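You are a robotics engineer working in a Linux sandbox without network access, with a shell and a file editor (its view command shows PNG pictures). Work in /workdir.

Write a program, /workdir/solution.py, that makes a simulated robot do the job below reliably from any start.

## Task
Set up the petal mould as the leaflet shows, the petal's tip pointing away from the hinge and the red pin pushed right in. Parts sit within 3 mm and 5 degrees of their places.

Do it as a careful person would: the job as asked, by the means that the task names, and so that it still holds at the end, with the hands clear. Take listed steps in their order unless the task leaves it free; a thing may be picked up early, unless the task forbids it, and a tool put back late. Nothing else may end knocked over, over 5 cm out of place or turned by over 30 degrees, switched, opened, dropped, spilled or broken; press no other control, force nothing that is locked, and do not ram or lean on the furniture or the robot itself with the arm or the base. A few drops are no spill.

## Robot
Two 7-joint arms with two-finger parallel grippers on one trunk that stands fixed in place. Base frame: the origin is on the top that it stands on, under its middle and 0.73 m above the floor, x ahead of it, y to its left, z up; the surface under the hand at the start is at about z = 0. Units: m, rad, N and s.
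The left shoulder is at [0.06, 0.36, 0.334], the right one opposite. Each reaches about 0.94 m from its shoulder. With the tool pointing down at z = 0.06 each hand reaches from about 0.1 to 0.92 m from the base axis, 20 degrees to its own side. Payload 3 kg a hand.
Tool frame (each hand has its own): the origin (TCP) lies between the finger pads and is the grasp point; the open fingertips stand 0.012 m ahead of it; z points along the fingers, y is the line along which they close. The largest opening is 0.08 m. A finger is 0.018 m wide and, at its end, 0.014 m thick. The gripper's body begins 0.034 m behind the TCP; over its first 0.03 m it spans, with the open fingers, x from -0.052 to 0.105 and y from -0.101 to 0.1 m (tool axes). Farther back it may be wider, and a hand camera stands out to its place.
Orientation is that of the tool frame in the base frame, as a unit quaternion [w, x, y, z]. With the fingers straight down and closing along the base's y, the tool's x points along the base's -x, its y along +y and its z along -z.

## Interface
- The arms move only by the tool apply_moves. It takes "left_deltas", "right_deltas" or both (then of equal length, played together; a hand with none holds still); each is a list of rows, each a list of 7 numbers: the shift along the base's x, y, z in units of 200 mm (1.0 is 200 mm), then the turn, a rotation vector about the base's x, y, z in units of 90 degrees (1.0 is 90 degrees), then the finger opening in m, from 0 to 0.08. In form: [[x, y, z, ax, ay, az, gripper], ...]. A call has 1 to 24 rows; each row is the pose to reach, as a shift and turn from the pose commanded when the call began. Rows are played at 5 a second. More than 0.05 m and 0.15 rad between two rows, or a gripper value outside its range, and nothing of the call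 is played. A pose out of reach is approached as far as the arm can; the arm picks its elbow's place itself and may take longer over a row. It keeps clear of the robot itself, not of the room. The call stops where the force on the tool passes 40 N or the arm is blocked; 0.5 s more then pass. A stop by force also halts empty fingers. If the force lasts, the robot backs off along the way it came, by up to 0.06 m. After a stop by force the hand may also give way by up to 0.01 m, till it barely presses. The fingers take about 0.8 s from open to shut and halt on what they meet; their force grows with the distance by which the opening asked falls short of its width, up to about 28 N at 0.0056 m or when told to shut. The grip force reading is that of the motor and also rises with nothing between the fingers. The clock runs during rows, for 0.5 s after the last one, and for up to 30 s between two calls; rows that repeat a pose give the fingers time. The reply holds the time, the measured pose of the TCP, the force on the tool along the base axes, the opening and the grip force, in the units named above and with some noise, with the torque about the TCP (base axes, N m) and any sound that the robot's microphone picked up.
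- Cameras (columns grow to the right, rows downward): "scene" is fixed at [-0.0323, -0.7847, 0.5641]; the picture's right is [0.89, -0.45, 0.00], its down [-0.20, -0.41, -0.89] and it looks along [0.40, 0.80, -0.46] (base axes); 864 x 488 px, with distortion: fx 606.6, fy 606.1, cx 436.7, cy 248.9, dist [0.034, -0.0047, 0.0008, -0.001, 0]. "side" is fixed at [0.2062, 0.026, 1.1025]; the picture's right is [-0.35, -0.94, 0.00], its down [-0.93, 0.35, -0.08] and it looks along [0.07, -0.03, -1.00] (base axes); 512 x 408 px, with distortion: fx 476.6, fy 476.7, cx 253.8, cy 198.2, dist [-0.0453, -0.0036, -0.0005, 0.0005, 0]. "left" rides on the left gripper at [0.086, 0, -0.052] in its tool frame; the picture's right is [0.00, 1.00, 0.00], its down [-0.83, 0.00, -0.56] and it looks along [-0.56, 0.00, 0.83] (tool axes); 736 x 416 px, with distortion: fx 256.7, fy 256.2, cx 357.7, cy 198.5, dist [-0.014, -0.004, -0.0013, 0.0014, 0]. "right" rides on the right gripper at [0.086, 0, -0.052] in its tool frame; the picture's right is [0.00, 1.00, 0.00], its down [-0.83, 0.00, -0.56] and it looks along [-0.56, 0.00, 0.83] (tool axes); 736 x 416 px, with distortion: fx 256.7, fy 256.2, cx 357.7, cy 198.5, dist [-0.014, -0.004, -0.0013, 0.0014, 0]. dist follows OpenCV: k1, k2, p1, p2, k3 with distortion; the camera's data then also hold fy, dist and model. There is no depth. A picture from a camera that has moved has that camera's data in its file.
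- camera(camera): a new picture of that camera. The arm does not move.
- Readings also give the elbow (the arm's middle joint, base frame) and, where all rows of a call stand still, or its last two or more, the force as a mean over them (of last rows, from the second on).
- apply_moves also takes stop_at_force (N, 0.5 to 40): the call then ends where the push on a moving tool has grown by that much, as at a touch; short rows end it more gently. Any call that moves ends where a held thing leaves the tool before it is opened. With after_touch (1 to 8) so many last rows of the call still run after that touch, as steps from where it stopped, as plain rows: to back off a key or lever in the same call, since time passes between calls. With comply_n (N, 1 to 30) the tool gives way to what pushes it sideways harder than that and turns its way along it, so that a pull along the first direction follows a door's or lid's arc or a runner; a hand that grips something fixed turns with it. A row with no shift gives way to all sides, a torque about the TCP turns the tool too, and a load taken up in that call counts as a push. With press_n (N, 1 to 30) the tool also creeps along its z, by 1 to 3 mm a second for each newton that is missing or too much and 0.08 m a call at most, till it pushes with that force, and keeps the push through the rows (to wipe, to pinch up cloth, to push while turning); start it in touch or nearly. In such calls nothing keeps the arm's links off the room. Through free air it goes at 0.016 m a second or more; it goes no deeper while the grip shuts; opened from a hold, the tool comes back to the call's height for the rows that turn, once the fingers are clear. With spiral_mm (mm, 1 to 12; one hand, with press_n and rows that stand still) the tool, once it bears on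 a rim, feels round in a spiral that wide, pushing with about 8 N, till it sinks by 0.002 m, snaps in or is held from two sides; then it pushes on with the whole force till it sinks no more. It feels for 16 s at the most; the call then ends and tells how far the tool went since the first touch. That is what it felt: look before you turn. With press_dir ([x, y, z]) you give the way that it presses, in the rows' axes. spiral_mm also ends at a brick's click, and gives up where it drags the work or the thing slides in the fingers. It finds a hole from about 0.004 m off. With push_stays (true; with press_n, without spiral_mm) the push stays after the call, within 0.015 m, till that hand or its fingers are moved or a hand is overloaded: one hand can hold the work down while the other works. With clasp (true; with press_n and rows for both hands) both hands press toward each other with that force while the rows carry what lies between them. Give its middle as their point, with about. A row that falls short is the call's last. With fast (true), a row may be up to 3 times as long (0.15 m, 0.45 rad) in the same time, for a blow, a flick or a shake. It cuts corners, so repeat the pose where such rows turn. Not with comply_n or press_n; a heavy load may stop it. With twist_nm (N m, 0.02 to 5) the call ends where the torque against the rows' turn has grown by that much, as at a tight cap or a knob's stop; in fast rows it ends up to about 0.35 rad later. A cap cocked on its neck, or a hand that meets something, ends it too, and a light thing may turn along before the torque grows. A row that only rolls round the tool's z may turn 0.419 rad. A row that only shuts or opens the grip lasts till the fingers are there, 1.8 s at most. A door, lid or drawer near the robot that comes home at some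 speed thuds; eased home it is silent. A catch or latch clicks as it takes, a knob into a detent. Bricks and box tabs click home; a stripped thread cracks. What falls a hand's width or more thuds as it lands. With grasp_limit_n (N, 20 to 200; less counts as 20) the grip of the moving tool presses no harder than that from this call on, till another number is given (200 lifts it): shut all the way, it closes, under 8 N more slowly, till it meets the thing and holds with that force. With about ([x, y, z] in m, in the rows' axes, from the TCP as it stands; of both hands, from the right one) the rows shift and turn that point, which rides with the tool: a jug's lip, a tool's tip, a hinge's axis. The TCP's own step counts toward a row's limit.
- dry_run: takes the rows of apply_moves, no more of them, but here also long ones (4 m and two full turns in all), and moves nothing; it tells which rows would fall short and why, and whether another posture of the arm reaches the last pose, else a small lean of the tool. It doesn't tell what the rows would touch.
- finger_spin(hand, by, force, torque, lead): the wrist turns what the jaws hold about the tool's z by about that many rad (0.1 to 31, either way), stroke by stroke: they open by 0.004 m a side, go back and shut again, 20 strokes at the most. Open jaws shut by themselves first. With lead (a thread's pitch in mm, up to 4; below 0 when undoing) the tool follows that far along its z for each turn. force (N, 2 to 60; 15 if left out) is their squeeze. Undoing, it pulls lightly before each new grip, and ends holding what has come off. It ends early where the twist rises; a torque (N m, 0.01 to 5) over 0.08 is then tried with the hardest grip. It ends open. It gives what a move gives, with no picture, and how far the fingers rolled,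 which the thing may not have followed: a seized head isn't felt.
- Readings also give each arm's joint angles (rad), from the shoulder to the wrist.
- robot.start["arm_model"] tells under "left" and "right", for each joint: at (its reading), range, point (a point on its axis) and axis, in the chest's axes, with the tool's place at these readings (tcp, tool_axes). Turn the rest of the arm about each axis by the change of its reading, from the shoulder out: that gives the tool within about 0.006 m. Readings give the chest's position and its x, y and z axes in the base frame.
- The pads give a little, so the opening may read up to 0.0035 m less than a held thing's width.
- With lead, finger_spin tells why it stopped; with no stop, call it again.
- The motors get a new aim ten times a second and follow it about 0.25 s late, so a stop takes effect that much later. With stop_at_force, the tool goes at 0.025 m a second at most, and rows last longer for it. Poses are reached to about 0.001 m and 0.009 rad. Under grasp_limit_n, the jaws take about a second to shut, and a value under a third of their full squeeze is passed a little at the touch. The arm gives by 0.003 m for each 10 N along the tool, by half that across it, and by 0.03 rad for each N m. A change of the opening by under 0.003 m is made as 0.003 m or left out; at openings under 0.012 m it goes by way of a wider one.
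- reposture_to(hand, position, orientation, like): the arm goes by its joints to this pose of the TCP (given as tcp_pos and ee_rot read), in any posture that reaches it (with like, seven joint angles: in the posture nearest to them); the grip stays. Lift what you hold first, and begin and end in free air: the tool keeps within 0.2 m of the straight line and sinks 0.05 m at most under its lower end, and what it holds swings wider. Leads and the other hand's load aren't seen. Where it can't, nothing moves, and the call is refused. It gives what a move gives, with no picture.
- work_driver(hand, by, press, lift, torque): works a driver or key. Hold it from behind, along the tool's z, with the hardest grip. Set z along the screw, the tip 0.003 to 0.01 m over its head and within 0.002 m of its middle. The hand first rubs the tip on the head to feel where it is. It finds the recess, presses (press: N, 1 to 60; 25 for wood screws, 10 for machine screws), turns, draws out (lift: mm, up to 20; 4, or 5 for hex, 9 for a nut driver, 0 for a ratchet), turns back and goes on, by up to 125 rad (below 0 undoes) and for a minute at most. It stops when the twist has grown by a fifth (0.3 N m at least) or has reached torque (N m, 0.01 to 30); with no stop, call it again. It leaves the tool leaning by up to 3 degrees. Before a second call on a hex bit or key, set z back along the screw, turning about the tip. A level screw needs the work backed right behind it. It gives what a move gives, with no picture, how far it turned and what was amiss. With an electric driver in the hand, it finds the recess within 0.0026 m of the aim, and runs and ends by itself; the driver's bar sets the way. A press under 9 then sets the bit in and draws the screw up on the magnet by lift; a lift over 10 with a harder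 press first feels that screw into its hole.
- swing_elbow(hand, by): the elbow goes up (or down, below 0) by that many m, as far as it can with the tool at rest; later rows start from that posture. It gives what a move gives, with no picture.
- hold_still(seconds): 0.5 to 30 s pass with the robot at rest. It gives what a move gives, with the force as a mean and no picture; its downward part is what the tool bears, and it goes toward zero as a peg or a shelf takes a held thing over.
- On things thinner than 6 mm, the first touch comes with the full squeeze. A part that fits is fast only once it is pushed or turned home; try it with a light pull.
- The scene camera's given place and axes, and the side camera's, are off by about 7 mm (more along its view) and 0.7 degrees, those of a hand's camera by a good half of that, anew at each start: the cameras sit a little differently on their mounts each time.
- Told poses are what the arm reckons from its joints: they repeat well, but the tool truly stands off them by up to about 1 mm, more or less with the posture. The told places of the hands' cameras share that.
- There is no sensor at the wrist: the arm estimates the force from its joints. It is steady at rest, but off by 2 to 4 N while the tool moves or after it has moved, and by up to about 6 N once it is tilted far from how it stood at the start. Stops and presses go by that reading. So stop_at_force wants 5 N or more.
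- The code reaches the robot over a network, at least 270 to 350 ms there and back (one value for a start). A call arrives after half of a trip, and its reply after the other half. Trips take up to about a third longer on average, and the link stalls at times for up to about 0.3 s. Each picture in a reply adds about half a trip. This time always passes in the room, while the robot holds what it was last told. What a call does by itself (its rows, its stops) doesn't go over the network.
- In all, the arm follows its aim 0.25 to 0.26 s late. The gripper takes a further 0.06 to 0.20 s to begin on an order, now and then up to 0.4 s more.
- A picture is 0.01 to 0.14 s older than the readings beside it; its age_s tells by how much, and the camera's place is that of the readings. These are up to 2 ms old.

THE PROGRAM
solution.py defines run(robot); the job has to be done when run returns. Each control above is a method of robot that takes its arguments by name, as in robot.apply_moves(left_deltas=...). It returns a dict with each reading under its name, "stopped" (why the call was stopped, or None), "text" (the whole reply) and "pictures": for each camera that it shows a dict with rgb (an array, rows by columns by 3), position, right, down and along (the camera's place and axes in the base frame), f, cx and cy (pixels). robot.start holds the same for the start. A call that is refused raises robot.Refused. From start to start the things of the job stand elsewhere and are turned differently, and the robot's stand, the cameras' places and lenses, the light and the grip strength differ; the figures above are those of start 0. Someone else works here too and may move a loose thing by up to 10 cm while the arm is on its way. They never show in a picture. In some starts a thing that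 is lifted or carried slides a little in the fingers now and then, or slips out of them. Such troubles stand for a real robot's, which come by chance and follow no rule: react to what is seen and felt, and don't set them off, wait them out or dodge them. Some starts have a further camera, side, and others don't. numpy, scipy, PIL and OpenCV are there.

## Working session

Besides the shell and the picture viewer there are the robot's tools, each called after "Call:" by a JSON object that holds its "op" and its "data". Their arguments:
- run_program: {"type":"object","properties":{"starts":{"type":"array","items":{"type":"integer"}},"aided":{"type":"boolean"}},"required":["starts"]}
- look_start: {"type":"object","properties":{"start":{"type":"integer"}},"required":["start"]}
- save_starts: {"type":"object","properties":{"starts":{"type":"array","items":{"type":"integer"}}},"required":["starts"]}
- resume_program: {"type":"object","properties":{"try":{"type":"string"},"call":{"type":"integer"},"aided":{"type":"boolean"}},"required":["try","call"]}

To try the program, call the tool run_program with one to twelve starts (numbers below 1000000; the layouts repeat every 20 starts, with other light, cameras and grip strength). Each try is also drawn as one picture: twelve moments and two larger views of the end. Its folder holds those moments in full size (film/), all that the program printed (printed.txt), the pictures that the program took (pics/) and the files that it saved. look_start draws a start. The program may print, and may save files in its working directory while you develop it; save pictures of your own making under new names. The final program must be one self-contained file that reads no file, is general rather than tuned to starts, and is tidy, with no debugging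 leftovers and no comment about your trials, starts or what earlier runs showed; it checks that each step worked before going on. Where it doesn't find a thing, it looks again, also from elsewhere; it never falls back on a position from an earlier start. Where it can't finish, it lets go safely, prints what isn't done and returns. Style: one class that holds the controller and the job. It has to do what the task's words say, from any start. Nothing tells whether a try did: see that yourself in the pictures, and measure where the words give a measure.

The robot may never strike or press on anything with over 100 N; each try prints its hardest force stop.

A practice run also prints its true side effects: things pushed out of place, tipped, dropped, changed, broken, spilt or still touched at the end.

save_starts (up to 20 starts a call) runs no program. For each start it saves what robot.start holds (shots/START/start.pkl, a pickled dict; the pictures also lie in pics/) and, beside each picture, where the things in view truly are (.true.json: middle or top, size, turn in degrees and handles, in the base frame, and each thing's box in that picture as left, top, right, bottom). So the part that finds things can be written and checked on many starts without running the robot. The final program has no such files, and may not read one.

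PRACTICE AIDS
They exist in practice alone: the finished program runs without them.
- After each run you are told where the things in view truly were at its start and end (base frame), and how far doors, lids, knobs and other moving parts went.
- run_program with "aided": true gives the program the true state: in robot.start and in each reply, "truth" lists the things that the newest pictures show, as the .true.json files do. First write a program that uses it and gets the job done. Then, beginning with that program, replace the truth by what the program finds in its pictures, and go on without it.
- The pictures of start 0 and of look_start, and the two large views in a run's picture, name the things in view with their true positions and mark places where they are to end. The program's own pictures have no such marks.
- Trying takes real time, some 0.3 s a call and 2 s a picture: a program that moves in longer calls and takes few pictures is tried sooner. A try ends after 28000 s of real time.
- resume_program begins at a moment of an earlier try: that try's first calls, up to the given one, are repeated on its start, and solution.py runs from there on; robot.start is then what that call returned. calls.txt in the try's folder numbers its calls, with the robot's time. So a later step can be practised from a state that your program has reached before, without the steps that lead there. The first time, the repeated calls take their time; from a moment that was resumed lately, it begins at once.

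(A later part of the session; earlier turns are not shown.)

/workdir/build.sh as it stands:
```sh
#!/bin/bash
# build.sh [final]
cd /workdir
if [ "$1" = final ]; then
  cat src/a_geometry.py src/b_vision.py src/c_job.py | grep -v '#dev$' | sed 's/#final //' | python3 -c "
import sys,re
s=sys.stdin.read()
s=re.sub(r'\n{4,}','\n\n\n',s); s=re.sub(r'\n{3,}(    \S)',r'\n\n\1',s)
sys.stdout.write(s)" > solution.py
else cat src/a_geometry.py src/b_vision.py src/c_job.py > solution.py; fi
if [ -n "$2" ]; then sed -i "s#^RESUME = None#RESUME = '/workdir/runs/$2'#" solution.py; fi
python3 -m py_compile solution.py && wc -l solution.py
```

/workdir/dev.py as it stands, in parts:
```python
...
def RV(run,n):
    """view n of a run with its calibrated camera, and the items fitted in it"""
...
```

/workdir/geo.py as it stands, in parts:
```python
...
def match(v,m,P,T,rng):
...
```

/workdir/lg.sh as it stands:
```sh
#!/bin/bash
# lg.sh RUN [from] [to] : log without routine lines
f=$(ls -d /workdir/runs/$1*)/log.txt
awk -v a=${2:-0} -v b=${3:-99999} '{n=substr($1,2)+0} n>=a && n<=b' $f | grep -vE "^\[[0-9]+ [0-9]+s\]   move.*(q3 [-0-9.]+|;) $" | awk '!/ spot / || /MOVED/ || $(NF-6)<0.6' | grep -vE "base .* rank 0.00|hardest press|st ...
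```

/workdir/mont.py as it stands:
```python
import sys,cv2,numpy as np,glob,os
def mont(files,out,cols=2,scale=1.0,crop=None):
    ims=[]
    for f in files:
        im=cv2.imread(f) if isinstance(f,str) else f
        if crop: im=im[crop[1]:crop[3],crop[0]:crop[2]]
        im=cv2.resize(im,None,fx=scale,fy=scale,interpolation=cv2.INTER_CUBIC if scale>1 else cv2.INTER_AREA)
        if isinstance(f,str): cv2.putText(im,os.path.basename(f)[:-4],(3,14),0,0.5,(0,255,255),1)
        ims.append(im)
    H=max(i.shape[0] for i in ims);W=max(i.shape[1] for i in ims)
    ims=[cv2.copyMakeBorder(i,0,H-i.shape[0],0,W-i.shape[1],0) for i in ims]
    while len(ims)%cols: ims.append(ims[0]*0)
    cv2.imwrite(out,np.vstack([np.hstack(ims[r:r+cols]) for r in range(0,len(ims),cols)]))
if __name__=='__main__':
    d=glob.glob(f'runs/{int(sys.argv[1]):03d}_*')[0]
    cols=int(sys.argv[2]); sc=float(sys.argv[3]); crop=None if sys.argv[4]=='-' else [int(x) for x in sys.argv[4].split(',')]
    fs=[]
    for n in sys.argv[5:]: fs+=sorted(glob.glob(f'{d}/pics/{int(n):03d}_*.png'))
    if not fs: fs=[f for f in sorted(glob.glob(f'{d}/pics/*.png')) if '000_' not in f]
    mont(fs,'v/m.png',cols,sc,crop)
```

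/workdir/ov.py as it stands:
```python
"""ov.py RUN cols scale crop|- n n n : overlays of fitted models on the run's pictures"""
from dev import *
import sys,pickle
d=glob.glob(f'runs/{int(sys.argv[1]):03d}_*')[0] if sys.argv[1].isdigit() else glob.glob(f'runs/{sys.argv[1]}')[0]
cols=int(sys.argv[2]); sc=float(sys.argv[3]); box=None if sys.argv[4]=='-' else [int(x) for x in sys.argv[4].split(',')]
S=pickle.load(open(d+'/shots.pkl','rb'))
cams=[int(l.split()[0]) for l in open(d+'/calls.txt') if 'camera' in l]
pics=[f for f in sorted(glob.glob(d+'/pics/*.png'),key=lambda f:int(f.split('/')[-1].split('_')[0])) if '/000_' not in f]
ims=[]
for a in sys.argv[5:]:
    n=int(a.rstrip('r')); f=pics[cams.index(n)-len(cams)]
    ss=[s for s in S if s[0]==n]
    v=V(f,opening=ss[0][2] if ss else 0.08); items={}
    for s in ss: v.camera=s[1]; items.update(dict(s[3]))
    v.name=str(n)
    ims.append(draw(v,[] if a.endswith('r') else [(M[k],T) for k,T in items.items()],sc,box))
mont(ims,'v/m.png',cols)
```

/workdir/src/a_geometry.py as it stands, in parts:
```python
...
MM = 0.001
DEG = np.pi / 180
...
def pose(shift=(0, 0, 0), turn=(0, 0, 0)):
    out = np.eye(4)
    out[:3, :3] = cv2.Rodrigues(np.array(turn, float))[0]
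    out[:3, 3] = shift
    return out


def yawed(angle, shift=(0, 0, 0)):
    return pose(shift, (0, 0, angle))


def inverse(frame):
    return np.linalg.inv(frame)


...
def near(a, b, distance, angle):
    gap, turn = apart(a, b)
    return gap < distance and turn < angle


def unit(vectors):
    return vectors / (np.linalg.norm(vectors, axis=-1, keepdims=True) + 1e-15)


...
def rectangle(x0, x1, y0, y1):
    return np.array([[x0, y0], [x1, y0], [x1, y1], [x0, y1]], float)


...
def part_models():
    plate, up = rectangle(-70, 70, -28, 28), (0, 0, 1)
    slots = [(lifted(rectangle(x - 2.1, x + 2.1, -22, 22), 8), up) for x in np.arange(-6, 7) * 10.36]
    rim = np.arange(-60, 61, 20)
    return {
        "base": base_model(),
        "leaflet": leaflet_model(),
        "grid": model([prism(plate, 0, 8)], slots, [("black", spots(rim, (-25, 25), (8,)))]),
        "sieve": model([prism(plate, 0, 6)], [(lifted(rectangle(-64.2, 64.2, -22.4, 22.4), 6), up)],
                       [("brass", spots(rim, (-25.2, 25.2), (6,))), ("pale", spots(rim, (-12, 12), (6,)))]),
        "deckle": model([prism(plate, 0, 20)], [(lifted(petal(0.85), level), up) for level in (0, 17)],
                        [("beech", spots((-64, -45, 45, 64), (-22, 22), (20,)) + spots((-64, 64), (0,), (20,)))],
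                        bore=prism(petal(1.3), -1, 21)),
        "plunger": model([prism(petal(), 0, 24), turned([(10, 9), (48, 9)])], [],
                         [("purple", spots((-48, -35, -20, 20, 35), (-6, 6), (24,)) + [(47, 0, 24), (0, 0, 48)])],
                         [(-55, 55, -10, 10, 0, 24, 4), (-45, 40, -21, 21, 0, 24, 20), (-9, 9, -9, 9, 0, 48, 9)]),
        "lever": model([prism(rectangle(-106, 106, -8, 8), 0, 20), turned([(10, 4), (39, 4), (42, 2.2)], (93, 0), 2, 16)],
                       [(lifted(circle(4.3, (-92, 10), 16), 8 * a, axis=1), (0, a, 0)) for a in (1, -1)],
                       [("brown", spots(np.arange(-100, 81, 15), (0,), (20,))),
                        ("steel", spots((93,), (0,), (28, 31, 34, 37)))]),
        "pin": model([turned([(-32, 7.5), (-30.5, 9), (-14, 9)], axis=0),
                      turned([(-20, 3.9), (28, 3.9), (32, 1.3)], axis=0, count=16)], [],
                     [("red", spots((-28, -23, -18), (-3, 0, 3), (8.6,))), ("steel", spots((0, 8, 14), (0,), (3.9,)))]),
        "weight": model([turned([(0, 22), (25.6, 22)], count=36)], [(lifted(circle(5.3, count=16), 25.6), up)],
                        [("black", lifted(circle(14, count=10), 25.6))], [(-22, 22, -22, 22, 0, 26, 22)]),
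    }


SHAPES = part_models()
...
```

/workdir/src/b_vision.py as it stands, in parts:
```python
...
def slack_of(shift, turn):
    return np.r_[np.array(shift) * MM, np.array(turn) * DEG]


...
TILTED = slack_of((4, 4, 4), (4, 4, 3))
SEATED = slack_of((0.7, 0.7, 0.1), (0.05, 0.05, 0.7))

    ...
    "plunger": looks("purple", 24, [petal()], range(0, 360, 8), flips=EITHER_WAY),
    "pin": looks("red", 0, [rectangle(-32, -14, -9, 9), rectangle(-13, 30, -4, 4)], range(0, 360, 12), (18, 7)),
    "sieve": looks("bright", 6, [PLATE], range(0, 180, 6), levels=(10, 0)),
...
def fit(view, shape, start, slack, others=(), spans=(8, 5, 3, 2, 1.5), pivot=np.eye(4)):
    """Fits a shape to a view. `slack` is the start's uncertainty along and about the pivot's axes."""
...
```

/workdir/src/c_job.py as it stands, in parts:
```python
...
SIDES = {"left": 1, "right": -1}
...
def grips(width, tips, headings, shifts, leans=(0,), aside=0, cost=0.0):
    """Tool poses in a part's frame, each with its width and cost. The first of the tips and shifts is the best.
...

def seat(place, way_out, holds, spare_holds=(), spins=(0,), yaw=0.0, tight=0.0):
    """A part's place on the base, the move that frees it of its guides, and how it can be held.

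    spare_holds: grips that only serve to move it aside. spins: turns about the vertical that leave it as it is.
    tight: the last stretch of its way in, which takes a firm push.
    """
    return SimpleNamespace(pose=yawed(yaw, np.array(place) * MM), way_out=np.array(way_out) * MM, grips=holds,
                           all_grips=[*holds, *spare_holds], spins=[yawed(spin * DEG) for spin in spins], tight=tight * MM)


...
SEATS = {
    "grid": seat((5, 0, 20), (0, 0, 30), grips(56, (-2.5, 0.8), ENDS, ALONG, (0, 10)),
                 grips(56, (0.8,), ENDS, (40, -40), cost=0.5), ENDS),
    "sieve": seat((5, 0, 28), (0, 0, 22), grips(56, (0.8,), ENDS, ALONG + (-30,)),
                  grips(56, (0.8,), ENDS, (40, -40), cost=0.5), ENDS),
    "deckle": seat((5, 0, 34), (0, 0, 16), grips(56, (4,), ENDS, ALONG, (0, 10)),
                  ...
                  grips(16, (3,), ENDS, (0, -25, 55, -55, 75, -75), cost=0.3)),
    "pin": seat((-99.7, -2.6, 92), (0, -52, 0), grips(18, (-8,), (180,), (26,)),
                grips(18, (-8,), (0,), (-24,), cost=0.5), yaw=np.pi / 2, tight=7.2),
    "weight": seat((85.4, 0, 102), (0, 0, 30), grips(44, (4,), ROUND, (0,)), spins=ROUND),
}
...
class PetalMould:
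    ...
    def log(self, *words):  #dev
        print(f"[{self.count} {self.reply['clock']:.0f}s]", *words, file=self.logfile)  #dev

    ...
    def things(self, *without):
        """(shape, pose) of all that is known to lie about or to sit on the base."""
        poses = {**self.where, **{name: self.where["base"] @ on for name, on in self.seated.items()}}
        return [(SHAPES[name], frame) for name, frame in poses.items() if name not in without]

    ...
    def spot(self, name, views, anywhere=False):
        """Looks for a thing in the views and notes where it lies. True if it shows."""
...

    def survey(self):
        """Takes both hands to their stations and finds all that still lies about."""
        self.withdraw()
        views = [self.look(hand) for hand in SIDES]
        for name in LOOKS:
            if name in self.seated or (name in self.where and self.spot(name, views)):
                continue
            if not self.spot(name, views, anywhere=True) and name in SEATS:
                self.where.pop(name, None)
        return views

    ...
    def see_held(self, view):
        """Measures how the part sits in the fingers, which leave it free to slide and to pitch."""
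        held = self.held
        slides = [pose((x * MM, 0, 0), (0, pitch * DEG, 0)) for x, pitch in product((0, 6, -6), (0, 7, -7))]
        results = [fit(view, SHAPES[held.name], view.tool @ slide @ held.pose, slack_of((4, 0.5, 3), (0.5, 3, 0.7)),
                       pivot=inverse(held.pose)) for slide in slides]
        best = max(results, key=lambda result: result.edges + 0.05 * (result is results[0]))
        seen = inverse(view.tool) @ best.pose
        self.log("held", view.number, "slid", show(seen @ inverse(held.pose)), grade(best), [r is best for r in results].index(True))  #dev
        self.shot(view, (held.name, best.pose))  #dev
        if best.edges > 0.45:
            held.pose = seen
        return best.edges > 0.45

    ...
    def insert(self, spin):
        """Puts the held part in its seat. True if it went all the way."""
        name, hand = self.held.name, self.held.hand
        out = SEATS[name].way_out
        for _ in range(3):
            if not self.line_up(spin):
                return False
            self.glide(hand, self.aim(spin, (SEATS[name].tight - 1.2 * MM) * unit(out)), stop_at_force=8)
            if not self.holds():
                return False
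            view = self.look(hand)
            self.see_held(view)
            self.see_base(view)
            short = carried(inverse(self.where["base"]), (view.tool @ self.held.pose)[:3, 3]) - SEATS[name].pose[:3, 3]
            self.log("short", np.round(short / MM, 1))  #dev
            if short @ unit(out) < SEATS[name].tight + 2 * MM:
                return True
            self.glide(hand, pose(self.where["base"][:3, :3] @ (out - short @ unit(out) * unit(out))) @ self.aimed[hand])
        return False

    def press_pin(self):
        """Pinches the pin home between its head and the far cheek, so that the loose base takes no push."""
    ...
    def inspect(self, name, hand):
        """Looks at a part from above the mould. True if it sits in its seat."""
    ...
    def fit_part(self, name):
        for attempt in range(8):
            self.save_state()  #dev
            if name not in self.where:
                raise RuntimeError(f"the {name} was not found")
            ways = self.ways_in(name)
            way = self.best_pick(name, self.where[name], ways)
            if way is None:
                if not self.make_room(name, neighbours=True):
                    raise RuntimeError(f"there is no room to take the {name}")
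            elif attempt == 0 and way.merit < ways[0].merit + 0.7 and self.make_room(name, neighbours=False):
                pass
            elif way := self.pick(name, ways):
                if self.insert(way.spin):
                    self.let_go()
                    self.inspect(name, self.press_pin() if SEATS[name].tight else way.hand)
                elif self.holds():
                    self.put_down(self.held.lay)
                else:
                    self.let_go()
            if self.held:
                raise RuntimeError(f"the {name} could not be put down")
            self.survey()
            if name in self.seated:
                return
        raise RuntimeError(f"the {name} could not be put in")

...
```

View /workdir/v/m.png

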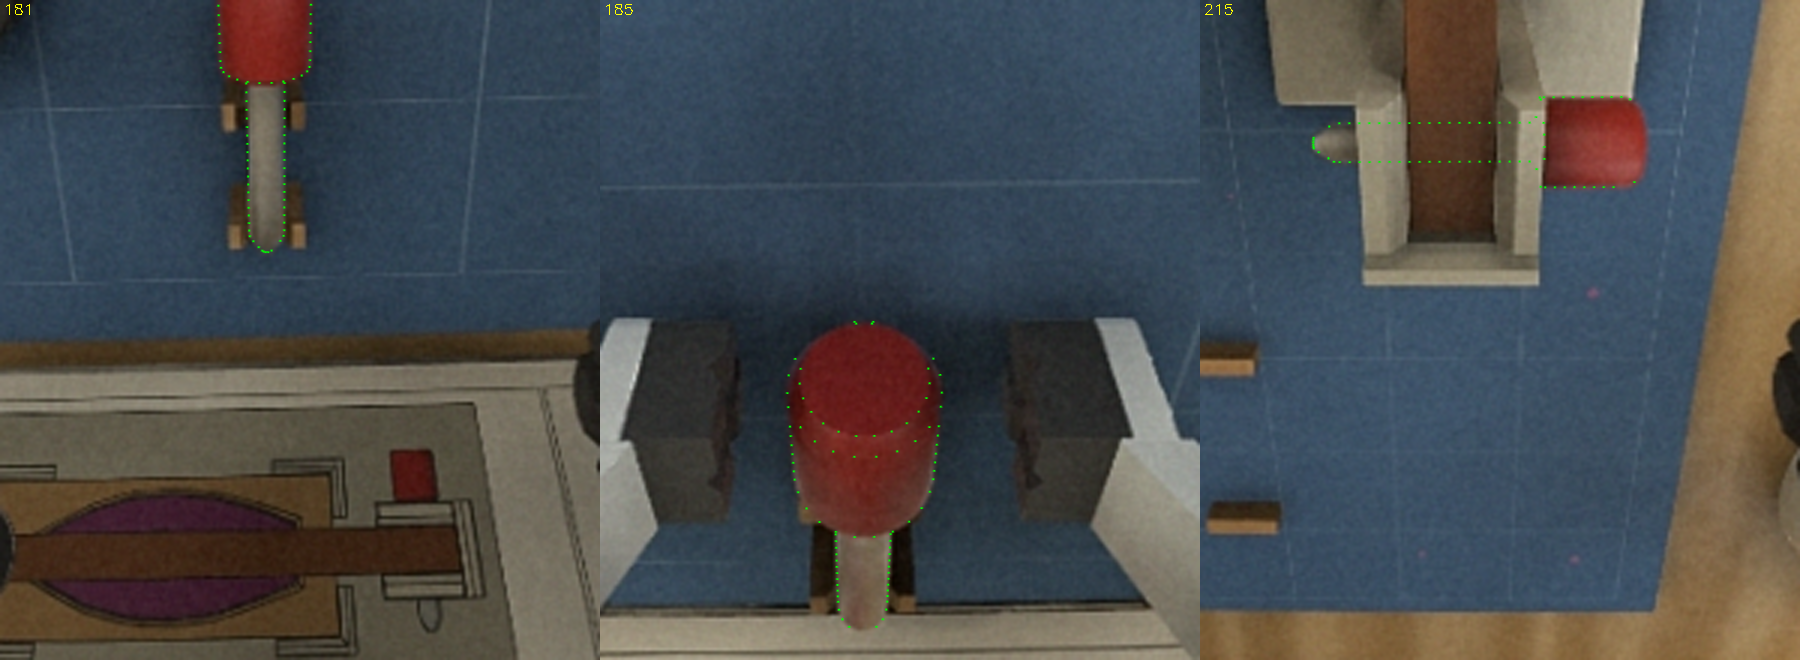

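```bash
cd /workdir
python3 - <<'E'
s=open('src/a_geometry.py').read()
s=s.replace("(-30.5, 9), (-14, 9)]","(-30.5, 9), (-12.6, 9)]")
open('src/a_geometry.py','w').write(s)
s=open('src/b_vision.py').read()
s=s.replace("rectangle(-32, -14, -9, 9), rectangle(-13, 30, -4, 4)","rectangle(-32, -13, -9, 9), rectangle(-12, 30, -4, 4)")
open('src/b_vision.py','w').write(s)
s=open('src/c_job.py').read()
s=s.replace(", yaw=0.0, tight=0.0):",", yaw=0.0):").replace("    tight: the last stretch of its way in, which takes a firm push.\n","").replace(", tight=tight * MM)",")").replace(", tight=7.2)",")")
s=s.replace("(SEATS[name].tight - 1.2 * MM) * unit(out)","-1.2 * MM * unit(out)").replace("< SEATS[name].tight + 2 * MM","< 2 * MM")
s=s.replace('"pin": seat((-99.7, -2.6, 92), (0, -52, 0), grips(18, (-8,), (180,), (26,)),','"pin": seat((-99.7, -4.5, 92), (0, -50, 0), grips(18, (-8,), (180,), (25,)),')
s=s.replace('seat((85.4, 0, 102), (0, 0, 30)','seat((85.4, 0, 101.3), (0, 0, 30)')
s=s.replace('''                    self.inspect(name, self.press_pin() if SEATS[name].tight else way.hand)
''','''                    self.inspect(name, way.hand)
''')
old=s[s.index("        slides = [pose((x * MM"):s.index("        seen = inverse(view.tool) @ best.pose")]
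new='''        results = []
        for x, pitch in product((0, 6, -6), (0, 7, -7)):
            start = view.tool @ pose((x * MM, 0, 0), (0, pitch * DEG, 0)) @ held.pose
            results.append(fit(view, SHAPES[held.name], start, GRIPPED, self.things(), pivot=inverse(held.pose)))
            if results[0].edges > 0.72:
                break
        best = max(results, key=lambda result: result.edges + 0.05 * (result is results[0]))
'''
s=s.replace(old,new)
s=s.replace('''    def survey(self):''','''    def confirm(self, name, views):
        """True if a thing plainly shows where it was last seen."""
        for view in views:
            seen = fit(view, SHAPES[name], self.where[name], SEATED * 2, self.things(name), spans=(3, 2, 1.5))
            if seen.rank > 0.62 and near(seen.pose, self.where[name], 3 * MM, 3 * DEG):
                return True
        return False

    def survey(self):''')
s=s.replace("(name in self.where and self.spot(name, views)):","(name in self.where and (self.confirm(name, views) or self.spot(name, views))):")
open('src/c_job.py','w').write(s)
s=open('src/b_vision.py').read()
s=s.replace('''SEATED =''','''GRIPPED = slack_of((4, 0.7, 3), (0.5, 3, 0.7))
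SEATED =''')
open('src/b_vision.py','w').write(s)
E
./build.sh dev
```

```text
1267 solution.py
```

Call:
{"op": "run_program", "data": {"starts": [20,22,23,28]}}

```text
start 20: the program ran to its end; ended at 490 s after 242 calls; force stops 0; side effects: none; picture: runs/013_start20/film.png
truly, at the start (base frame, m): drain grid middle [0.365, 0.32, 0.023], turned -90.0 degrees; wire sieve plate middle [0.365, -0.26, 0.022], turned -90.0 degrees; petal deckle middle [0.527, 0.335, 0.018], turned 148.0 degrees; petal plunger middle [0.424, 0.034, 0.033], turned 84.0 degrees; press lever middle [0.433, -0.343, 0.03], turned -84.0 degrees; hinge pin middle [0.452, -0.07, 0.027], turned -90.0 degrees; iron weight middle [0.387, -0.123, 0.022], turned 161.0 degrees; petal mould leaflet middle [0.625, 0.03, 0.133], turned -90.0 degrees; blue craft board middle [0.35, 0.03, 0.014], turned -90.0 degrees; mould base middle [0.275, 0.035, 0.063], turned -90.0 degrees
truly, at the end (base frame, m): drain grid middle [0.275, 0.031, 0.033], turned -90.0 degrees; wire sieve plate middle [0.275, 0.03, 0.04], turned 90.0 degrees; petal deckle middle [0.276, 0.031, 0.053], turned -90.0 degrees; petal plunger middle [0.276, 0.03, 0.067], turned -91.0 degrees; press lever middle [0.275, 0.042, 0.112], turned -90.0 degrees; hinge pin middle [0.27, 0.134, 0.102], turned -90.0 degrees; iron weight middle [0.275, -0.051, 0.123], turned 72.0 degrees; mould base middle [0.275, 0.035, 0.063], turned -90.0 degrees; blue craft board middle [0.35, 0.03, 0.014], turned -90.0 degrees; petal mould leaflet middle [0.625, 0.03, 0.133], turned -90.0 degrees

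start 22: the program ran to its end; ended at 434 s after 218 calls; force stops 0; side effects: none; picture: runs/013_start22/film.png
truly, at the start (base frame, m): drain grid middle [0.365, 0.32, 0.023], turned -90.0 degrees; wire sieve plate middle [0.365, -0.26, 0.022], turned -90.0 degrees; petal deckle middle [0.525, 0.361, 0.018], turned -39.0 degrees; petal plunger middle [0.312, 0.206, 0.033], turned -173.0 degrees; press lever middle [0.493, -0.314, 0.03], turned -135.0 degrees; hinge pin middle [0.452, -0.07, 0.027], turned -90.0 degrees; iron weight middle [0.39, 0.01, 0.022], turned 81.0 degrees; petal mould leaflet middle [0.628, 0.002, 0.133], turned -91.0 degrees; blue craft board middle [0.35, 0.03, 0.014], turned -90.0 degrees; mould base middle [0.275, 0.035, 0.063], turned -90.0 degrees
truly, at the end (base frame, m): drain grid middle [0.275, 0.03, 0.033], turned -90.0 degrees; wire sieve plate middle [0.275, 0.031, 0.04], turned -90.0 degrees; petal deckle middle [0.275, 0.031, 0.053], turned -90.0 degrees; petal plunger middle [0.275, 0.031, 0.067], turned -89.0 degrees; press lever middle [0.275, 0.043, 0.112], turned -90.0 degrees; hinge pin middle [0.27, 0.135, 0.102], turned -90.0 degrees; iron weight middle [0.274, -0.051, 0.123], turned 25.0 degrees; mould base middle [0.275, 0.035, 0.063], turned -90.0 degrees; blue craft board middle [0.35, 0.03, 0.014], turned -90.0 degrees; petal mould leaflet middle [0.628, 0.002, 0.133], turned -91.0 degrees

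start 23: the program ran to its end; ended at 759 s after 386 calls; force stops 1, the hardest at 40 N; side effects: none; picture: runs/013_start23/film.png
truly, at the start (base frame, m): drain grid middle [0.365, 0.27, 0.023], turned -90.0 degrees; wire sieve plate middle [0.365, -0.31, 0.022], turned -90.0 degrees; petal deckle middle [0.51, 0.326, 0.019], turned 134.0 degrees; petal plunger middle [0.393, 0.107, 0.033], turned 119.0 degrees; press lever middle [0.463, -0.294, 0.03], turned 66.0 degrees; hinge pin middle [0.452, -0.12, 0.027], turned -90.0 degrees; iron weight middle [0.413, -0.02, 0.022], turned 148.0 degrees; petal mould leaflet middle [0.627, -0.009, 0.133], turned -90.0 degrees; blue craft board middle [0.35, -0.02, 0.014], turned -90.0 degrees
truly, at the end (base frame, m): drain grid middle [0.285, -0.018, 0.033], turned -95.0 degrees; wire sieve plate middle [0.285, -0.018, 0.04], turned -95.0 degrees; petal deckle middle [0.285, -0.017, 0.053], turned -95.0 degrees; petal plunger middle [0.285, -0.018, 0.067], turned -95.0 degrees; press lever middle [0.286, -0.005, 0.112], turned -95.0 degrees; hinge pin middle [0.29, 0.086, 0.102], turned -95.0 degrees; iron weight middle [0.278, -0.098, 0.123], turned -64.0 degrees; mould base middle [0.286, -0.013, 0.063], turned -95.0 degrees; blue craft board middle [0.35, -0.02, 0.014], turned -90.0 degrees; petal mould leaflet middle [0.627, -0.009, 0.133], turned -90.0 degrees

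start 28: the program ran to its end; ended at 472 s after 219 calls; force stops 0; side effects: none; picture: runs/013_start28/film.png
truly, at the start (base frame, m): drain grid middle [0.365, 0.32, 0.023], turned -90.0 degrees; wire sieve plate middle [0.365, -0.26, 0.022], turned -90.0 degrees; petal deckle middle [0.438, 0.328, 0.019], turned 88.0 degrees; petal plunger middle [0.437, 0.09, 0.033], turned -153.0 degrees; press lever middle [0.456, -0.319, 0.03], turned 80.0 degrees; hinge pin middle [0.452, -0.07, 0.027], turned -90.0 degrees; iron weight middle [0.418, -0.007, 0.022], turned -102.0 degrees; petal mould leaflet middle [0.632, 0.118, 0.133], turned -91.0 degrees; blue craft board middle [0.35, 0.03, 0.014], turned -90.0 degrees; mould base middle [0.275, 0.035, 0.063], turned -90.0 degrees
truly, at the end (base frame, m): drain grid middle [0.275, 0.031, 0.033], turned -90.0 degrees; wire sieve plate middle [0.276, 0.03, 0.04], turned -90.0 degrees; petal deckle middle [0.275, 0.031, 0.053], turned -90.0 degrees; petal plunger middle [0.276, 0.03, 0.067], turned -90.0 degrees; press lever middle [0.275, 0.042, 0.112], turned -90.0 degrees; hinge pin middle [0.27, 0.135, 0.102], turned -90.0 degrees; iron weight middle [0.275, -0.051, 0.123], turned 53.0 degrees; petal mould leaflet middle [0.633, 0.118, 0.133], turned -91.0 degrees; mould base middle [0.275, 0.035, 0.063], turned -90.0 degrees; blue craft board middle [0.35, 0.03, 0.014], turned -90.0 degrees
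```

```bash
cd /workdir && cat > ev.sh <<'E'
#!/bin/bash
# ev.sh RUN... : only the notable events
for r in "$@"; do for d in /workdir/runs/$r*; do echo "== $(basename $d)"; ./lg.sh $(basename $d)/../$(basename $d) 2>/dev/null | grep -E "left the tool|blocked|TEXT|aside|no way|refused|inspect|MOVED|pinched|NOTE| spot .* r 0\.[0-4]" | sed -E 's/ err \[[^]]*\] F \[[^]]*\]//; s/; the commanded.*//' | awk '!(/inspect/ && $(NF-7)>0.6 && 0)' | cut -c1-130; done; done
E
chmod +x ev.sh; sed -i 's#^f=.*#f=$(ls -d /workdir/runs/$1* | head -1)/log.txt#' lg.sh; sed -i 's#./lg.sh $(basename $d)/../$(basename $d)#./lg.sh $(basename $d)#' ev.sh; ./ev.sh 013
```

```text
== 013_start20
26 spot grid 26 [366.1,319.3,18.3,0.1,-0.1,89.9] r 0.93 e 0.93 c 1.00 s 1.00 MOVED
46 inspect grid 46 [-0.5,-0.4,-0.2,0,0.1,0.1] r 0.86 e 0.86 c 1.00 s 0.98 [(0.86),(0.89)]
49 aside sieve [282.5,-190,9,0,0,-150]
92 inspect sieve 92 [0.5,0.3,0,0,0,0.3] r 0.88 e 0.89 c 0.99 s 1.00 [(0.88),(0.9)]
96 aside deckle [482.5,350,9,0,0,90]
139 inspect deckle 139 [-0.2,0.3,-0.2,0,0,0.1] r 0.87 e 0.88 c 1.00 s 0.93 [(0.87),(0.79),(0.71)]
164 inspect plunger 164 [0.2,0.7,-1.1,0.4,-0.7,-1] r 0.84 e 0.86 c 1.00 s 0.90 [(0.76),(0.84),(0.42)]
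188 inspect lever 188 [0.3,-0.5,-1.4,0.1,0.4,0.1] r 0.81 e 0.83 c 1.00 s 0.88 [(0.77),(0.81),(0.68)]
215 inspect pin 215 [-0.1,0.2,-1.7,-0.1,0.9,0.2] r 0.75 e 0.89 c 1.00 s 0.50 [(0.66),(0.75)]
239 inspect weight 239 [0.8,-0.3,-1.9,-0.1,-0.4,-0.3] r 0.76 e 0.76 c 1.00 s 1.00 [(0.59),(0.76)]
== 013_start22
8 spot leaflet 7 [529.6,-0.4,0,0,0,1.1] r 0.34 e 0.58 c 0.70 s 0.45 
46 inspect grid 46 [0.1,0,-1.1,0.2,0,179.8] r 0.86 e 0.86 c 1.00 s 1.00 [(0.82),(0.86)]
69 inspect sieve 69 [-0.3,-0.2,0,0,0,0.1] r 0.87 e 0.87 c 1.00 s 1.00 [(0.87),(0.87)]
94 inspect deckle 94 [-0.1,0.3,-1.1,0,-0.2,-0.1] r 0.77 e 0.85 c 1.00 s 0.69 [(0.72),(0.77),(0.68)]
97 aside plunger [342.5,230,9,0,0,180]
140 inspect plunger 140 [-0.3,-0.7,0,0,0,0.4] r 0.73 e 0.75 c 1.00 s 0.89 [(0.73),(0.74),(0.35)]
164 inspect lever 164 [0.6,0,0,0,0,0.2] r 0.71 e 0.72 c 1.00 s 0.96 [(0.71),(0.73),(0.58)]
190 inspect pin 190 [-0.1,-0.2,0,0,0,-0.2] r 0.66 e 0.76 c 1.00 s 0.55 [(0.66),(0.46)]
215 inspect weight 215 [0.9,-0.3,-1.6,-0.1,0.3,30.3] r 0.86 e 0.88 c 1.00 s 0.94 [(0.69),(0.86)]
== 013_start23
25 spot grid 24 [364.8,269.3,18.5,0,0,89.9] r 0.90 e 0.90 c 1.00 s 1.00 MOVED
47 inspect grid 47 [0,0,-0.2,0,0.1,-0.2] r 0.86 e 0.86 c 1.00 s 0.97 [(0.86),(0.88)]
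50 spot pin 50 [456.7,-114.5,16,0,0,0.5] r 0.72 e 0.78 c 1.00 s 0.98 MOVED
71 inspect sieve 71 [0,-0.6,0,0,0,0.1] r 0.89 e 0.90 c 0.99 s 1.00 [(0.89),(0.89)]
74 aside deckle [452.5,317.5,9,0,0,60]
116 inspect deckle 116 [0,0,-0.2,0,0,-0.3] r 0.85 e 0.86 c 1.00 s 0.93 [(0.85),(0.79),(0.71)]
142 inspect plunger 142 [-0.5,-0.4,0,0,0,0.7] r 0.84 e 0.87 c 1.00 s 0.87 [(0.84),(0.85),(0.43)]
146 aside lever [452.5,-302.5,9,0,0,120]
185 inspect lever 185 [0.7,-0.5,-0.1,0,0,0] r 0.77 e 0.78 c 1.00 s 0.96 [(0.77),(0.76),(0.65)]
191 spot pin 191 [452.3,-121.4,27,0,0,-0.1] r 0.85 e 0.86 c 1.00 s 0.97 MOVED
244 spot pin 244 [464.4,-120.3,27,0,0,-10.9] r 0.64 e 0.64 c 1.00 s 0.98 MOVED
306 spot pin 306 [463.5,-119.9,21.1,1.3,5.1,0.5] r 0.45 e 0.56 c 1.00 s 0.97 MOVED
317 spot pin 317 [458.6,-121.6,29.8,-0.7,10.3,0.5] r 0.74 e 0.85 c 1.00 s 0.95 MOVED
343 inspect pin 343 [-0.1,-0.5,0,0,0,-0.1] r 0.69 e 0.80 c 1.00 s 0.53 [(0.69),(0.71)]
343 no way left [380,294.1,280,0,-165,0]
361 spot weight 360 [461.6,66.1,9,0,0,0.6] r 0.94 e 0.94 c 1.00 s 1.00 MOVED
382 inspect weight 382 [-0.1,0,-1.1,-0.4,0.5,-119.9] r 0.88 e 0.89 c 1.00 s 0.94 [(0.8),(0.88)]
== 013_start28
7 spot leaflet 6 [523.9,120,0,0,0,2.7] r 0.35 e 0.63 c 0.64 s 0.54 
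24 spot leaflet 23 [527.9,119,0.2,0,0,1.4] r 0.34 e 0.68 c 0.59 s 0.50 
24 spot plunger 23 [437.2,90.5,8.9,0,0,-152.7] r 0.87 e 0.88 c 1.00 s 0.96 MOVED
24 spot grid 23 [365.5,321.1,18.5,0,0,90.1] r 0.89 e 0.89 c 1.00 s 1.00 MOVED
24 spot deckle 23 [438.3,328.9,9,0,0,87.9] r 0.89 e 0.95 c 1.00 s 0.78 MOVED
24 aside deckle [477.5,350,9,0,0,90]
42 spot leaflet 42 [523.2,114.8,0,0,0,0.2] r 0.06 e 0.96 c 0.09 s 0.28 
64 inspect grid 64 [-0.2,0.2,-0.9,0.5,-0.2,180] r 0.91 e 0.91 c 1.00 s 1.00 [(0.87),(0.91)]
67 spot leaflet 67 [523.2,70.5,0,0,0,0.1] r 0.07 e 0.87 c 0.09 s 0.47 
87 inspect sieve 87 [0,0.3,0,0,0,0] r 0.88 e 0.88 c 1.00 s 1.00 [(0.88),(0.89)]
90 spot leaflet 90 [523.4,117.2,0,0,0,0.1] r 0.05 e 0.96 c 0.07 s 0.28 
113 inspect deckle 113 [-0.4,-0.1,-0.2,0,0,0] r 0.84 e 0.88 c 1.00 s 0.83 [(0.84),(0.8),(0.69)]
117 spot leaflet 117 [523.5,74.4,0,0,0,0.1] r 0.06 e 0.89 c 0.08 s 0.41 
138 inspect plunger 138 [0.5,0.9,-0.8,0.2,-1.1,-0.5] r 0.82 e 0.83 c 1.00 s 0.92 [(0.77),(0.82),(0.37)]
141 spot leaflet 141 [523.5,72.4,0,0,0,0.1] r 0.06 e 0.87 c 0.09 s 0.45 
162 inspect lever 162 [0.4,0.1,0.2,0.1,1.4,0.1] r 0.75 e 0.76 c 1.00 s 0.96 [(0.71),(0.75),(0.67)]
165 spot leaflet 165 [523.6,115.1,0,0,0,0] r 0.05 e 0.97 c 0.07 s 0.28 
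189 inspect pin 189 [-0.4,0.1,-1.3,0.2,0.6,-0.3] r 0.61 e 0.74 c 1.00 s 0.48 [(0.56),(0.61)]
192 spot leaflet 192 [523.1,117.2,0,0,0,0.1] r 0.05 e 0.95 c 0.07 s 0.28 
215 inspect weight 215 [1.1,0.7,-1.4,-0.4,0.2,-105.2] r 0.87 e 0.89 c 1.00 s 0.94 [(0.76),(0.87)]
219 spot leaflet 219 [523,116.1,0,0,0,0.1] r 0.04 e 0.95 c 0.06 s 0.28 
```

```bash
cd /workdir && ./lg.sh 013_start23 186 345 | grep -vE "state|squared" | cut -c1-140 | head -64
```

```text
189 way pin right [-25,0,4,0,180,0] 0.034 2.26
191 spot pin 191 [452.3,-121.4,27,0,0,-0.1] r 0.85 e 0.86 c 1.00 s 0.97 MOVED
195 check [-0.6,0.3,0.5,0,-0.1,0.2] r 0.52 e 0.65 c 0.84 s 0.79
202 held slid [0.6,-0.6,-0.3,0,0.5,-0.1] r 0.60 e 0.74 c 0.99 s 0.44 0
202 base [276.7,-16.5,9,0,0,-90.1] r 0.60 e 0.75 c 1.00 s 0.40
205 held slid [0.3,0.3,-0.1,0,0.5,-0.3] r 0.50 e 0.65 c 0.95 s 0.44 0
205 base [277,-16.3,9.1,0,0,-90.1] r 0.52 e 0.73 c 1.00 s 0.25
205 off [-8.3,-0.6,-0.1,0,0.5,0.6]
207 move right 5 [245.3,84.1,104.6,0.4,178.9,-0.4] err [-4.6,0.2,-0.2,-0.2,0.1,0.1] F [-1,0.8,-1.2] w 0.0168 STOP row 5  force on the tool c
208 held slid [1,0.1,-1.7,0,-5.8,0] r 0.27 e 0.50 c 0.78 s 0.24 2
208 base [277.3,-15.9,8.9,0,0,-90.6] r 0.57 e 0.75 c 1.00 s 0.35
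208 short [ 0.2 -5.4  4. ]
213 held slid [-0.5,-0.2,1.3,0,7.3,0.5] r 0.50 e 0.66 c 0.91 s 0.45 1
213 base [277.3,-16,9.1,0,0,-90.6] r 0.59 e 0.78 c 1.00 s 0.34
217 held slid [-0.4,0.1,0.5,0,-1.3,-0.2] r 0.42 e 0.55 c 0.94 s 0.44 0
217 base [278.3,-15.9,9,0,0,-90.6] r 0.53 e 0.74 c 1.00 s 0.25
217 off [-8.2,-0.3,0.1,-0.2,-1.2,0.1]
219 move right 5 [247.4,85.1,104.9,0.4,178.6,-0.4] err [-4.6,0.6,0.1,-0.3,0,0.3] F [-0.4,3.9,-1] w 0.0168 STOP row 5  force on the tool chan
220 held slid [-0.7,-0.4,0.5,0,0.2,-0.1] r 0.37 e 0.52 c 1.00 s 0.26 0
220 base [278.7,-15.6,8.8,0,0,-91.3] r 0.57 e 0.75 c 1.00 s 0.35
220 short [ 0.2 -4.3 -0.2]
225 held slid [1,0.1,-0.5,0,-0.8,0.1] r 0.54 e 0.70 c 0.93 s 0.45 0
225 base [279.2,-15.8,9,0,0,-91.3] r 0.60 e 0.75 c 1.00 s 0.41
228 held slid [-0.6,0.1,0.1,0,0.5,0.2] r 0.37 e 0.49 c 0.92 s 0.46 0
228 base [279.7,-15.8,9.2,0,0,-91.3] r 0.51 e 0.72 c 1.00 s 0.25
228 off [-8.1,-1,-0.8,-0.1,0.3,-0.2]
230 move right 5 [250.2,85,104.9,1.1,179.1,-0.2] err [-4,-0.2,0,-0.1,0.3,0.3] F [-1.1,1.4,0.3] w 0.0168 STOP row 5  force on the tool change
231 held slid [1.3,0.2,-1.4,0,-5.7,0] r 0.26 e 0.48 c 0.78 s 0.24 2
231 base [279.5,-15.4,9,0,0,-91.7] r 0.58 e 0.76 c 1.00 s 0.35
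231 short [ 0.3 -4.3  3.8]
236 held slid [4.2,0,-1.2,0,8.2,0] r 0.44 e 0.59 c 0.90 s 0.45 4
238 move right 4 [432.3,-120.6,39.1,-0.7,176.2,0] err [-0.3,0.1,11.8,-0.1,0.1,0] F [-2.2,-1,-0.7] w 0.0168 STOP row 2  force on the tool pas
244 spot pin 244 [464.4,-120.3,27,0,0,-10.9] r 0.64 e 0.64 c 1.00 s 0.98 MOVED
244 way pin right [-25,0,4,0,180,0] 0.034 3.21
250 check [-0.3,0.3,1.9,0,0.2,-0.2] r 0.63 e 0.69 c 0.97 s 0.76
257 held slid [1.6,0.1,-1.5,0,2.7,-0.1] r 0.52 e 0.74 c 0.87 s 0.42 1
257 base [279.9,-15.7,9,0,0,-91.6] r 0.61 e 0.77 c 1.00 s 0.39
260 held slid [-4.4,-0.1,3.3,0,-5.8,-0.2] r 0.45 e 0.57 c 0.98 s 0.43 2
260 base [280.6,-15.6,9.2,0,0,-91.6] r 0.51 e 0.72 c 1.00 s 0.25
260 off [-4.7,-0.3,-1.3,0.1,-5.6,0.2]
262 held slid [-1.2,0,1.1,0,-2.8,-0.3] r 0.40 e 0.50 c 1.00 s 0.41 0
262 base [280.1,-15.8,9.1,0,0,-91.6] r 0.51 e 0.73 c 1.00 s 0.25
262 off [-6.7,0,-0.1,0.1,-2.7,0.1]
264 held slid [1,-0.2,-0.5,0,-0.2,-0.2] r 0.37 e 0.47 c 1.00 s 0.40 0
264 base [280,-16.5,8.9,0,0,-91.7] r 0.52 e 0.74 c 1.00 s 0.24
264 off [-8.7,1.1,0.5,-0.2,-0.3,0.5]
266 move right 5 [210.1,86.2,107,-3.5,-174.3,0.2] err [-42,1.5,-0.4,-0.2,-0.3,0] F [-0.8,0.7,-1.6] w 0.0166 STOP row 2  force on the tool ch
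267 held slid [-1,-0.3,0.5,0,-0.3,0.3] r 0.51 e 0.64 c 1.00 s 0.41 0
267 base [282.9,-15.3,9.2,0,0,-93.2] r 0.52 e 0.76 c 1.00 s 0.23
267 short [  2.7 -45.2  -1. ]
272 held slid [-0.4,0.1,0.4,0,-0.1,0.1] r 0.53 e 0.67 c 1.00 s 0.40 0
272 base [282.7,-15.2,9.1,0,0,-93.2] r 0.59 e 0.77 c 1.00 s 0.35
276 held slid [0.1,0.1,-0.4,0,0.2,-0.3] r 0.41 e 0.52 c 1.00 s 0.39 0
276 base [283.3,-15.9,9,0,0,-93.2] r 0.50 e 0.73 c 1.00 s 0.23
276 off [-9.1,0.7,0.4,0.2,0.5,0.4]
278 move right 5 [216.2,88.1,108.2,-5.7,-173.4,-0.7] err [-40.6,2.1,0.1,0.3,0.4,-0.1] F [-0.9,-0.1,-2.8] w 0.0166 STOP row 2  force on the t
279 held slid [0.6,-0.3,0,0,0,0.4] r 0.59 e 0.74 c 1.00 s 0.41 0
279 base [285.7,-14.7,9.1,0,0,-94.7] r 0.53 e 0.75 c 1.00 s 0.24
279 short [  3.3 -45.   -0.2]
284 held slid [-0.5,0.3,0.3,0,-0.5,0.1] r 0.60 e 0.75 c 1.00 s 0.40 0
284 base [285.9,-14.8,9,0,0,-94.7] r 0.59 e 0.77 c 1.00 s 0.34
288 held slid [0.2,0.1,-0.7,0,0.2,-0.3] r 0.42 e 0.54 c 1.00 s 0.39 0
288 base [286.5,-15.7,8.9,0,0,-94.7] r 0.52 e 0.75 c 1.00 s 0.23
288 off [-9.2,0.6,0.7,-0.1,-0.2,0.2]
```

```bash
cd /workdir && python3 ov.py 013_start23 5 3 305,215,425,416 202 205r 208 260 264r
```

```text
(no output)
```

View /workdir/v/m.png

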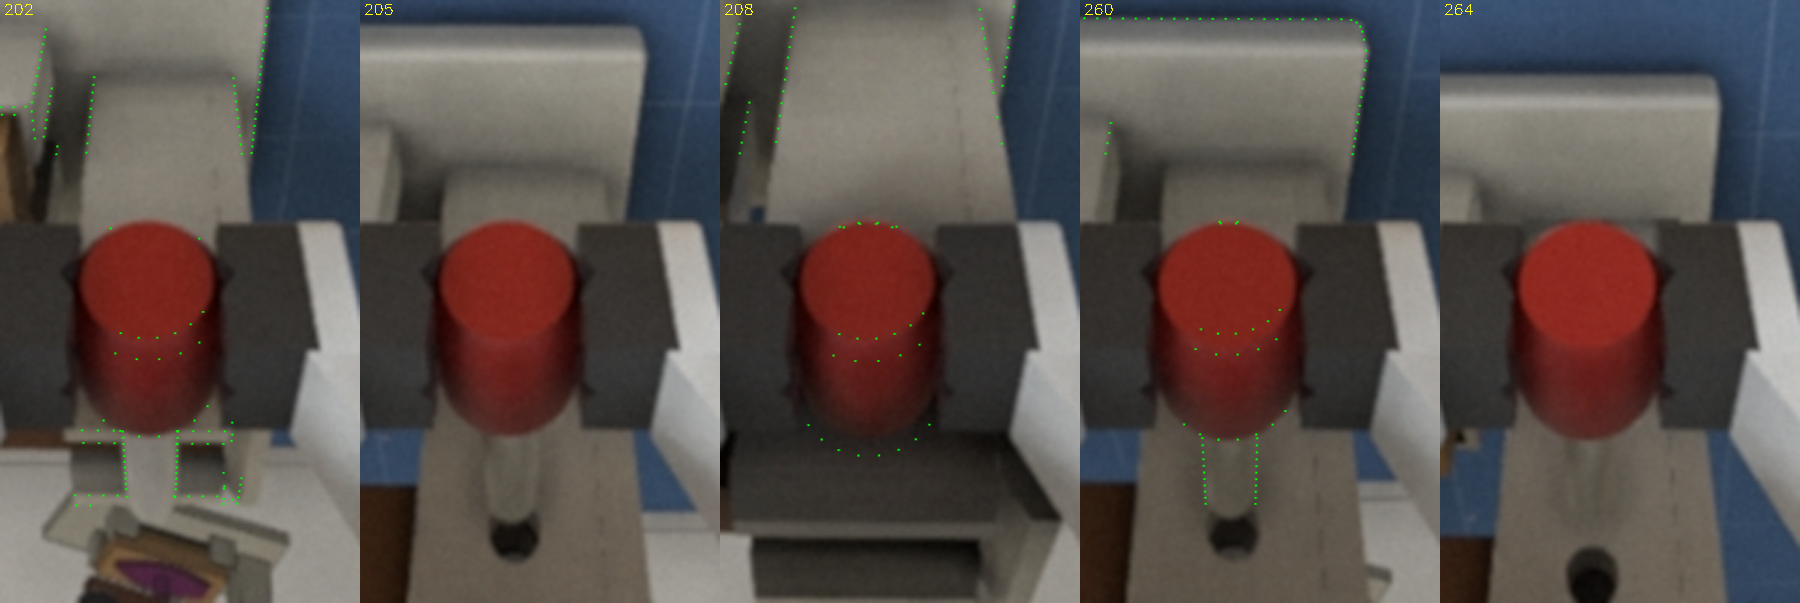

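```bash
cd /workdir && cat > t.py <<'E'
from dev import *
import re
for run,dy,upto in (('013_start23',-0.05,206),('013_start20',0,200),('013_start22',0,180),('013_start28',0,180)):
    L=open(f'runs/{run}/log.txt').read().split('\n')
    ns=[int(l.split()[3]) for l in L if re.match(r'\[\d+ \d+s\] base ',l) and float(l.split()[-1])>0.24]
    ns=[n for n in ns if n<upto]
    vs=[RV(run,n) for n in ns]
    cams=[int(l.split()[0]) for l in open(f'runs/{run}/calls.txt') if 'camera' in l]
    pics=[f for f in sorted(glob.glob(f'runs/{run}/pics/*.png'),key=lambda f:int(f.split('/')[-1].split('_')[0])) if '/000_' not in f]
    hands=['left' if 'left' in pics[cams.index(n)-len(cams)] else 'right' for n in ns]
    true=yawed(-np.pi/2,(0.275,0.035+dy,0.009))
    for h in SIDES:
        W=[(v,it) for (v,it),hh in zip(vs,hands) if hh==h]
        # true camera position if the base is at its true place
        A=[];B=[]
        for v,it in W:
            cam=true@inverse(it['base'])@v.camera
            A.append(inverse(v.told)@cam); B.append(inverse(v.tool)@cam)
        for lab,X in (('told',A),('tool',B)):
            P=np.array([x[:3,3] for x in X])*1000
            print(run,h,lab,len(P),'sd',P.std(0),'range',np.ptp(P,axis=0))
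        print('    base err',[tuple(np.round((it['base'][:3,3]-true[:3,3])[:2]*1000,1).tolist()) for v,it in W][::2])
E
python3 t.py
```

```text
013_start23 left told 8 sd [0.18 0.42 0.16] range [0.59 1.04 0.52]
013_start23 left tool 8 sd [0.22 0.17 0.17] range [0.57 0.59 0.53]
    base err [(-0.4, -1.4), (-0.8, -1.2), (-0.6, -0.9), (-0.5, -0.7)]
013_start23 right told 8 sd [0.38 1.07 0.84] range [1.07 2.89 2.14]
013_start23 right tool 8 sd [0.97 0.28 0.19] range [2.68 0.9  0.61]
    base err [(0.4, -1.0), (0.8, -1.2), (0.4, -1.0), (1.7, -1.5)]
013_start20 left told 8 sd [0.15 0.35 0.3 ] range [0.51 0.98 1.01]
013_start20 left tool 8 sd [0.31 0.1  0.15] range [0.84 0.31 0.39]
    base err [(1.2, -0.7), (1.2, -0.3), (0.8, -0.4), (1.4, -0.8)]
013_start20 right told 4 sd [0.07 0.08 0.1 ] range [0.18 0.18 0.23]
013_start20 right tool 4 sd [0.19 0.15 0.2 ] range [0.49 0.37 0.52]
    base err [(1.2, 0.4), (1.3, 0.5)]
013_start22 left told 8 sd [0.36 0.15 0.17] range [0.95 0.46 0.52]
013_start22 left tool 8 sd [0.18 0.22 0.22] range [0.54 0.73 0.76]
    base err [(0.5, 1.0), (0.4, 1.2), (0.5, 1.2), (0.4, 1.3)]
013_start22 right told 9 sd [0.1  0.14 0.24] range [0.29 0.46 0.69]
013_start22 right tool 9 sd [0.29 0.18 0.25] range [1.1  0.58 0.71]
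    base err [(-0.4, 0.6), (-0.3, 0.7), (-0.6, 0.7), (-0.3, 0.5), (0.7, 0.4)]
013_start28 left told 8 sd [0.4  0.19 0.22] range [1.16 0.63 0.76]
013_start28 left tool 8 sd [0.17 0.16 0.14] range [0.54 0.54 0.43]
    base err [(0.4, 0.6), (0.4, 0.5), (0.1, 1.3), (0.0, 0.2)]
013_start28 right told 7 sd [0.14 0.29 0.21] range [0.52 0.79 0.48]
013_start28 right tool 7 sd [0.23 0.16 0.26] range [0.79 0.47 0.81]
    base err [(-0.7, 0.8), (-0.8, 0.3), (-0.6, 0.8), (0.4, 1.1)]
```

```bash
cd /workdir && python3 ov.py 013_start28 2 1.2 - 6 23 42 7r
```

```text
(no output)
```

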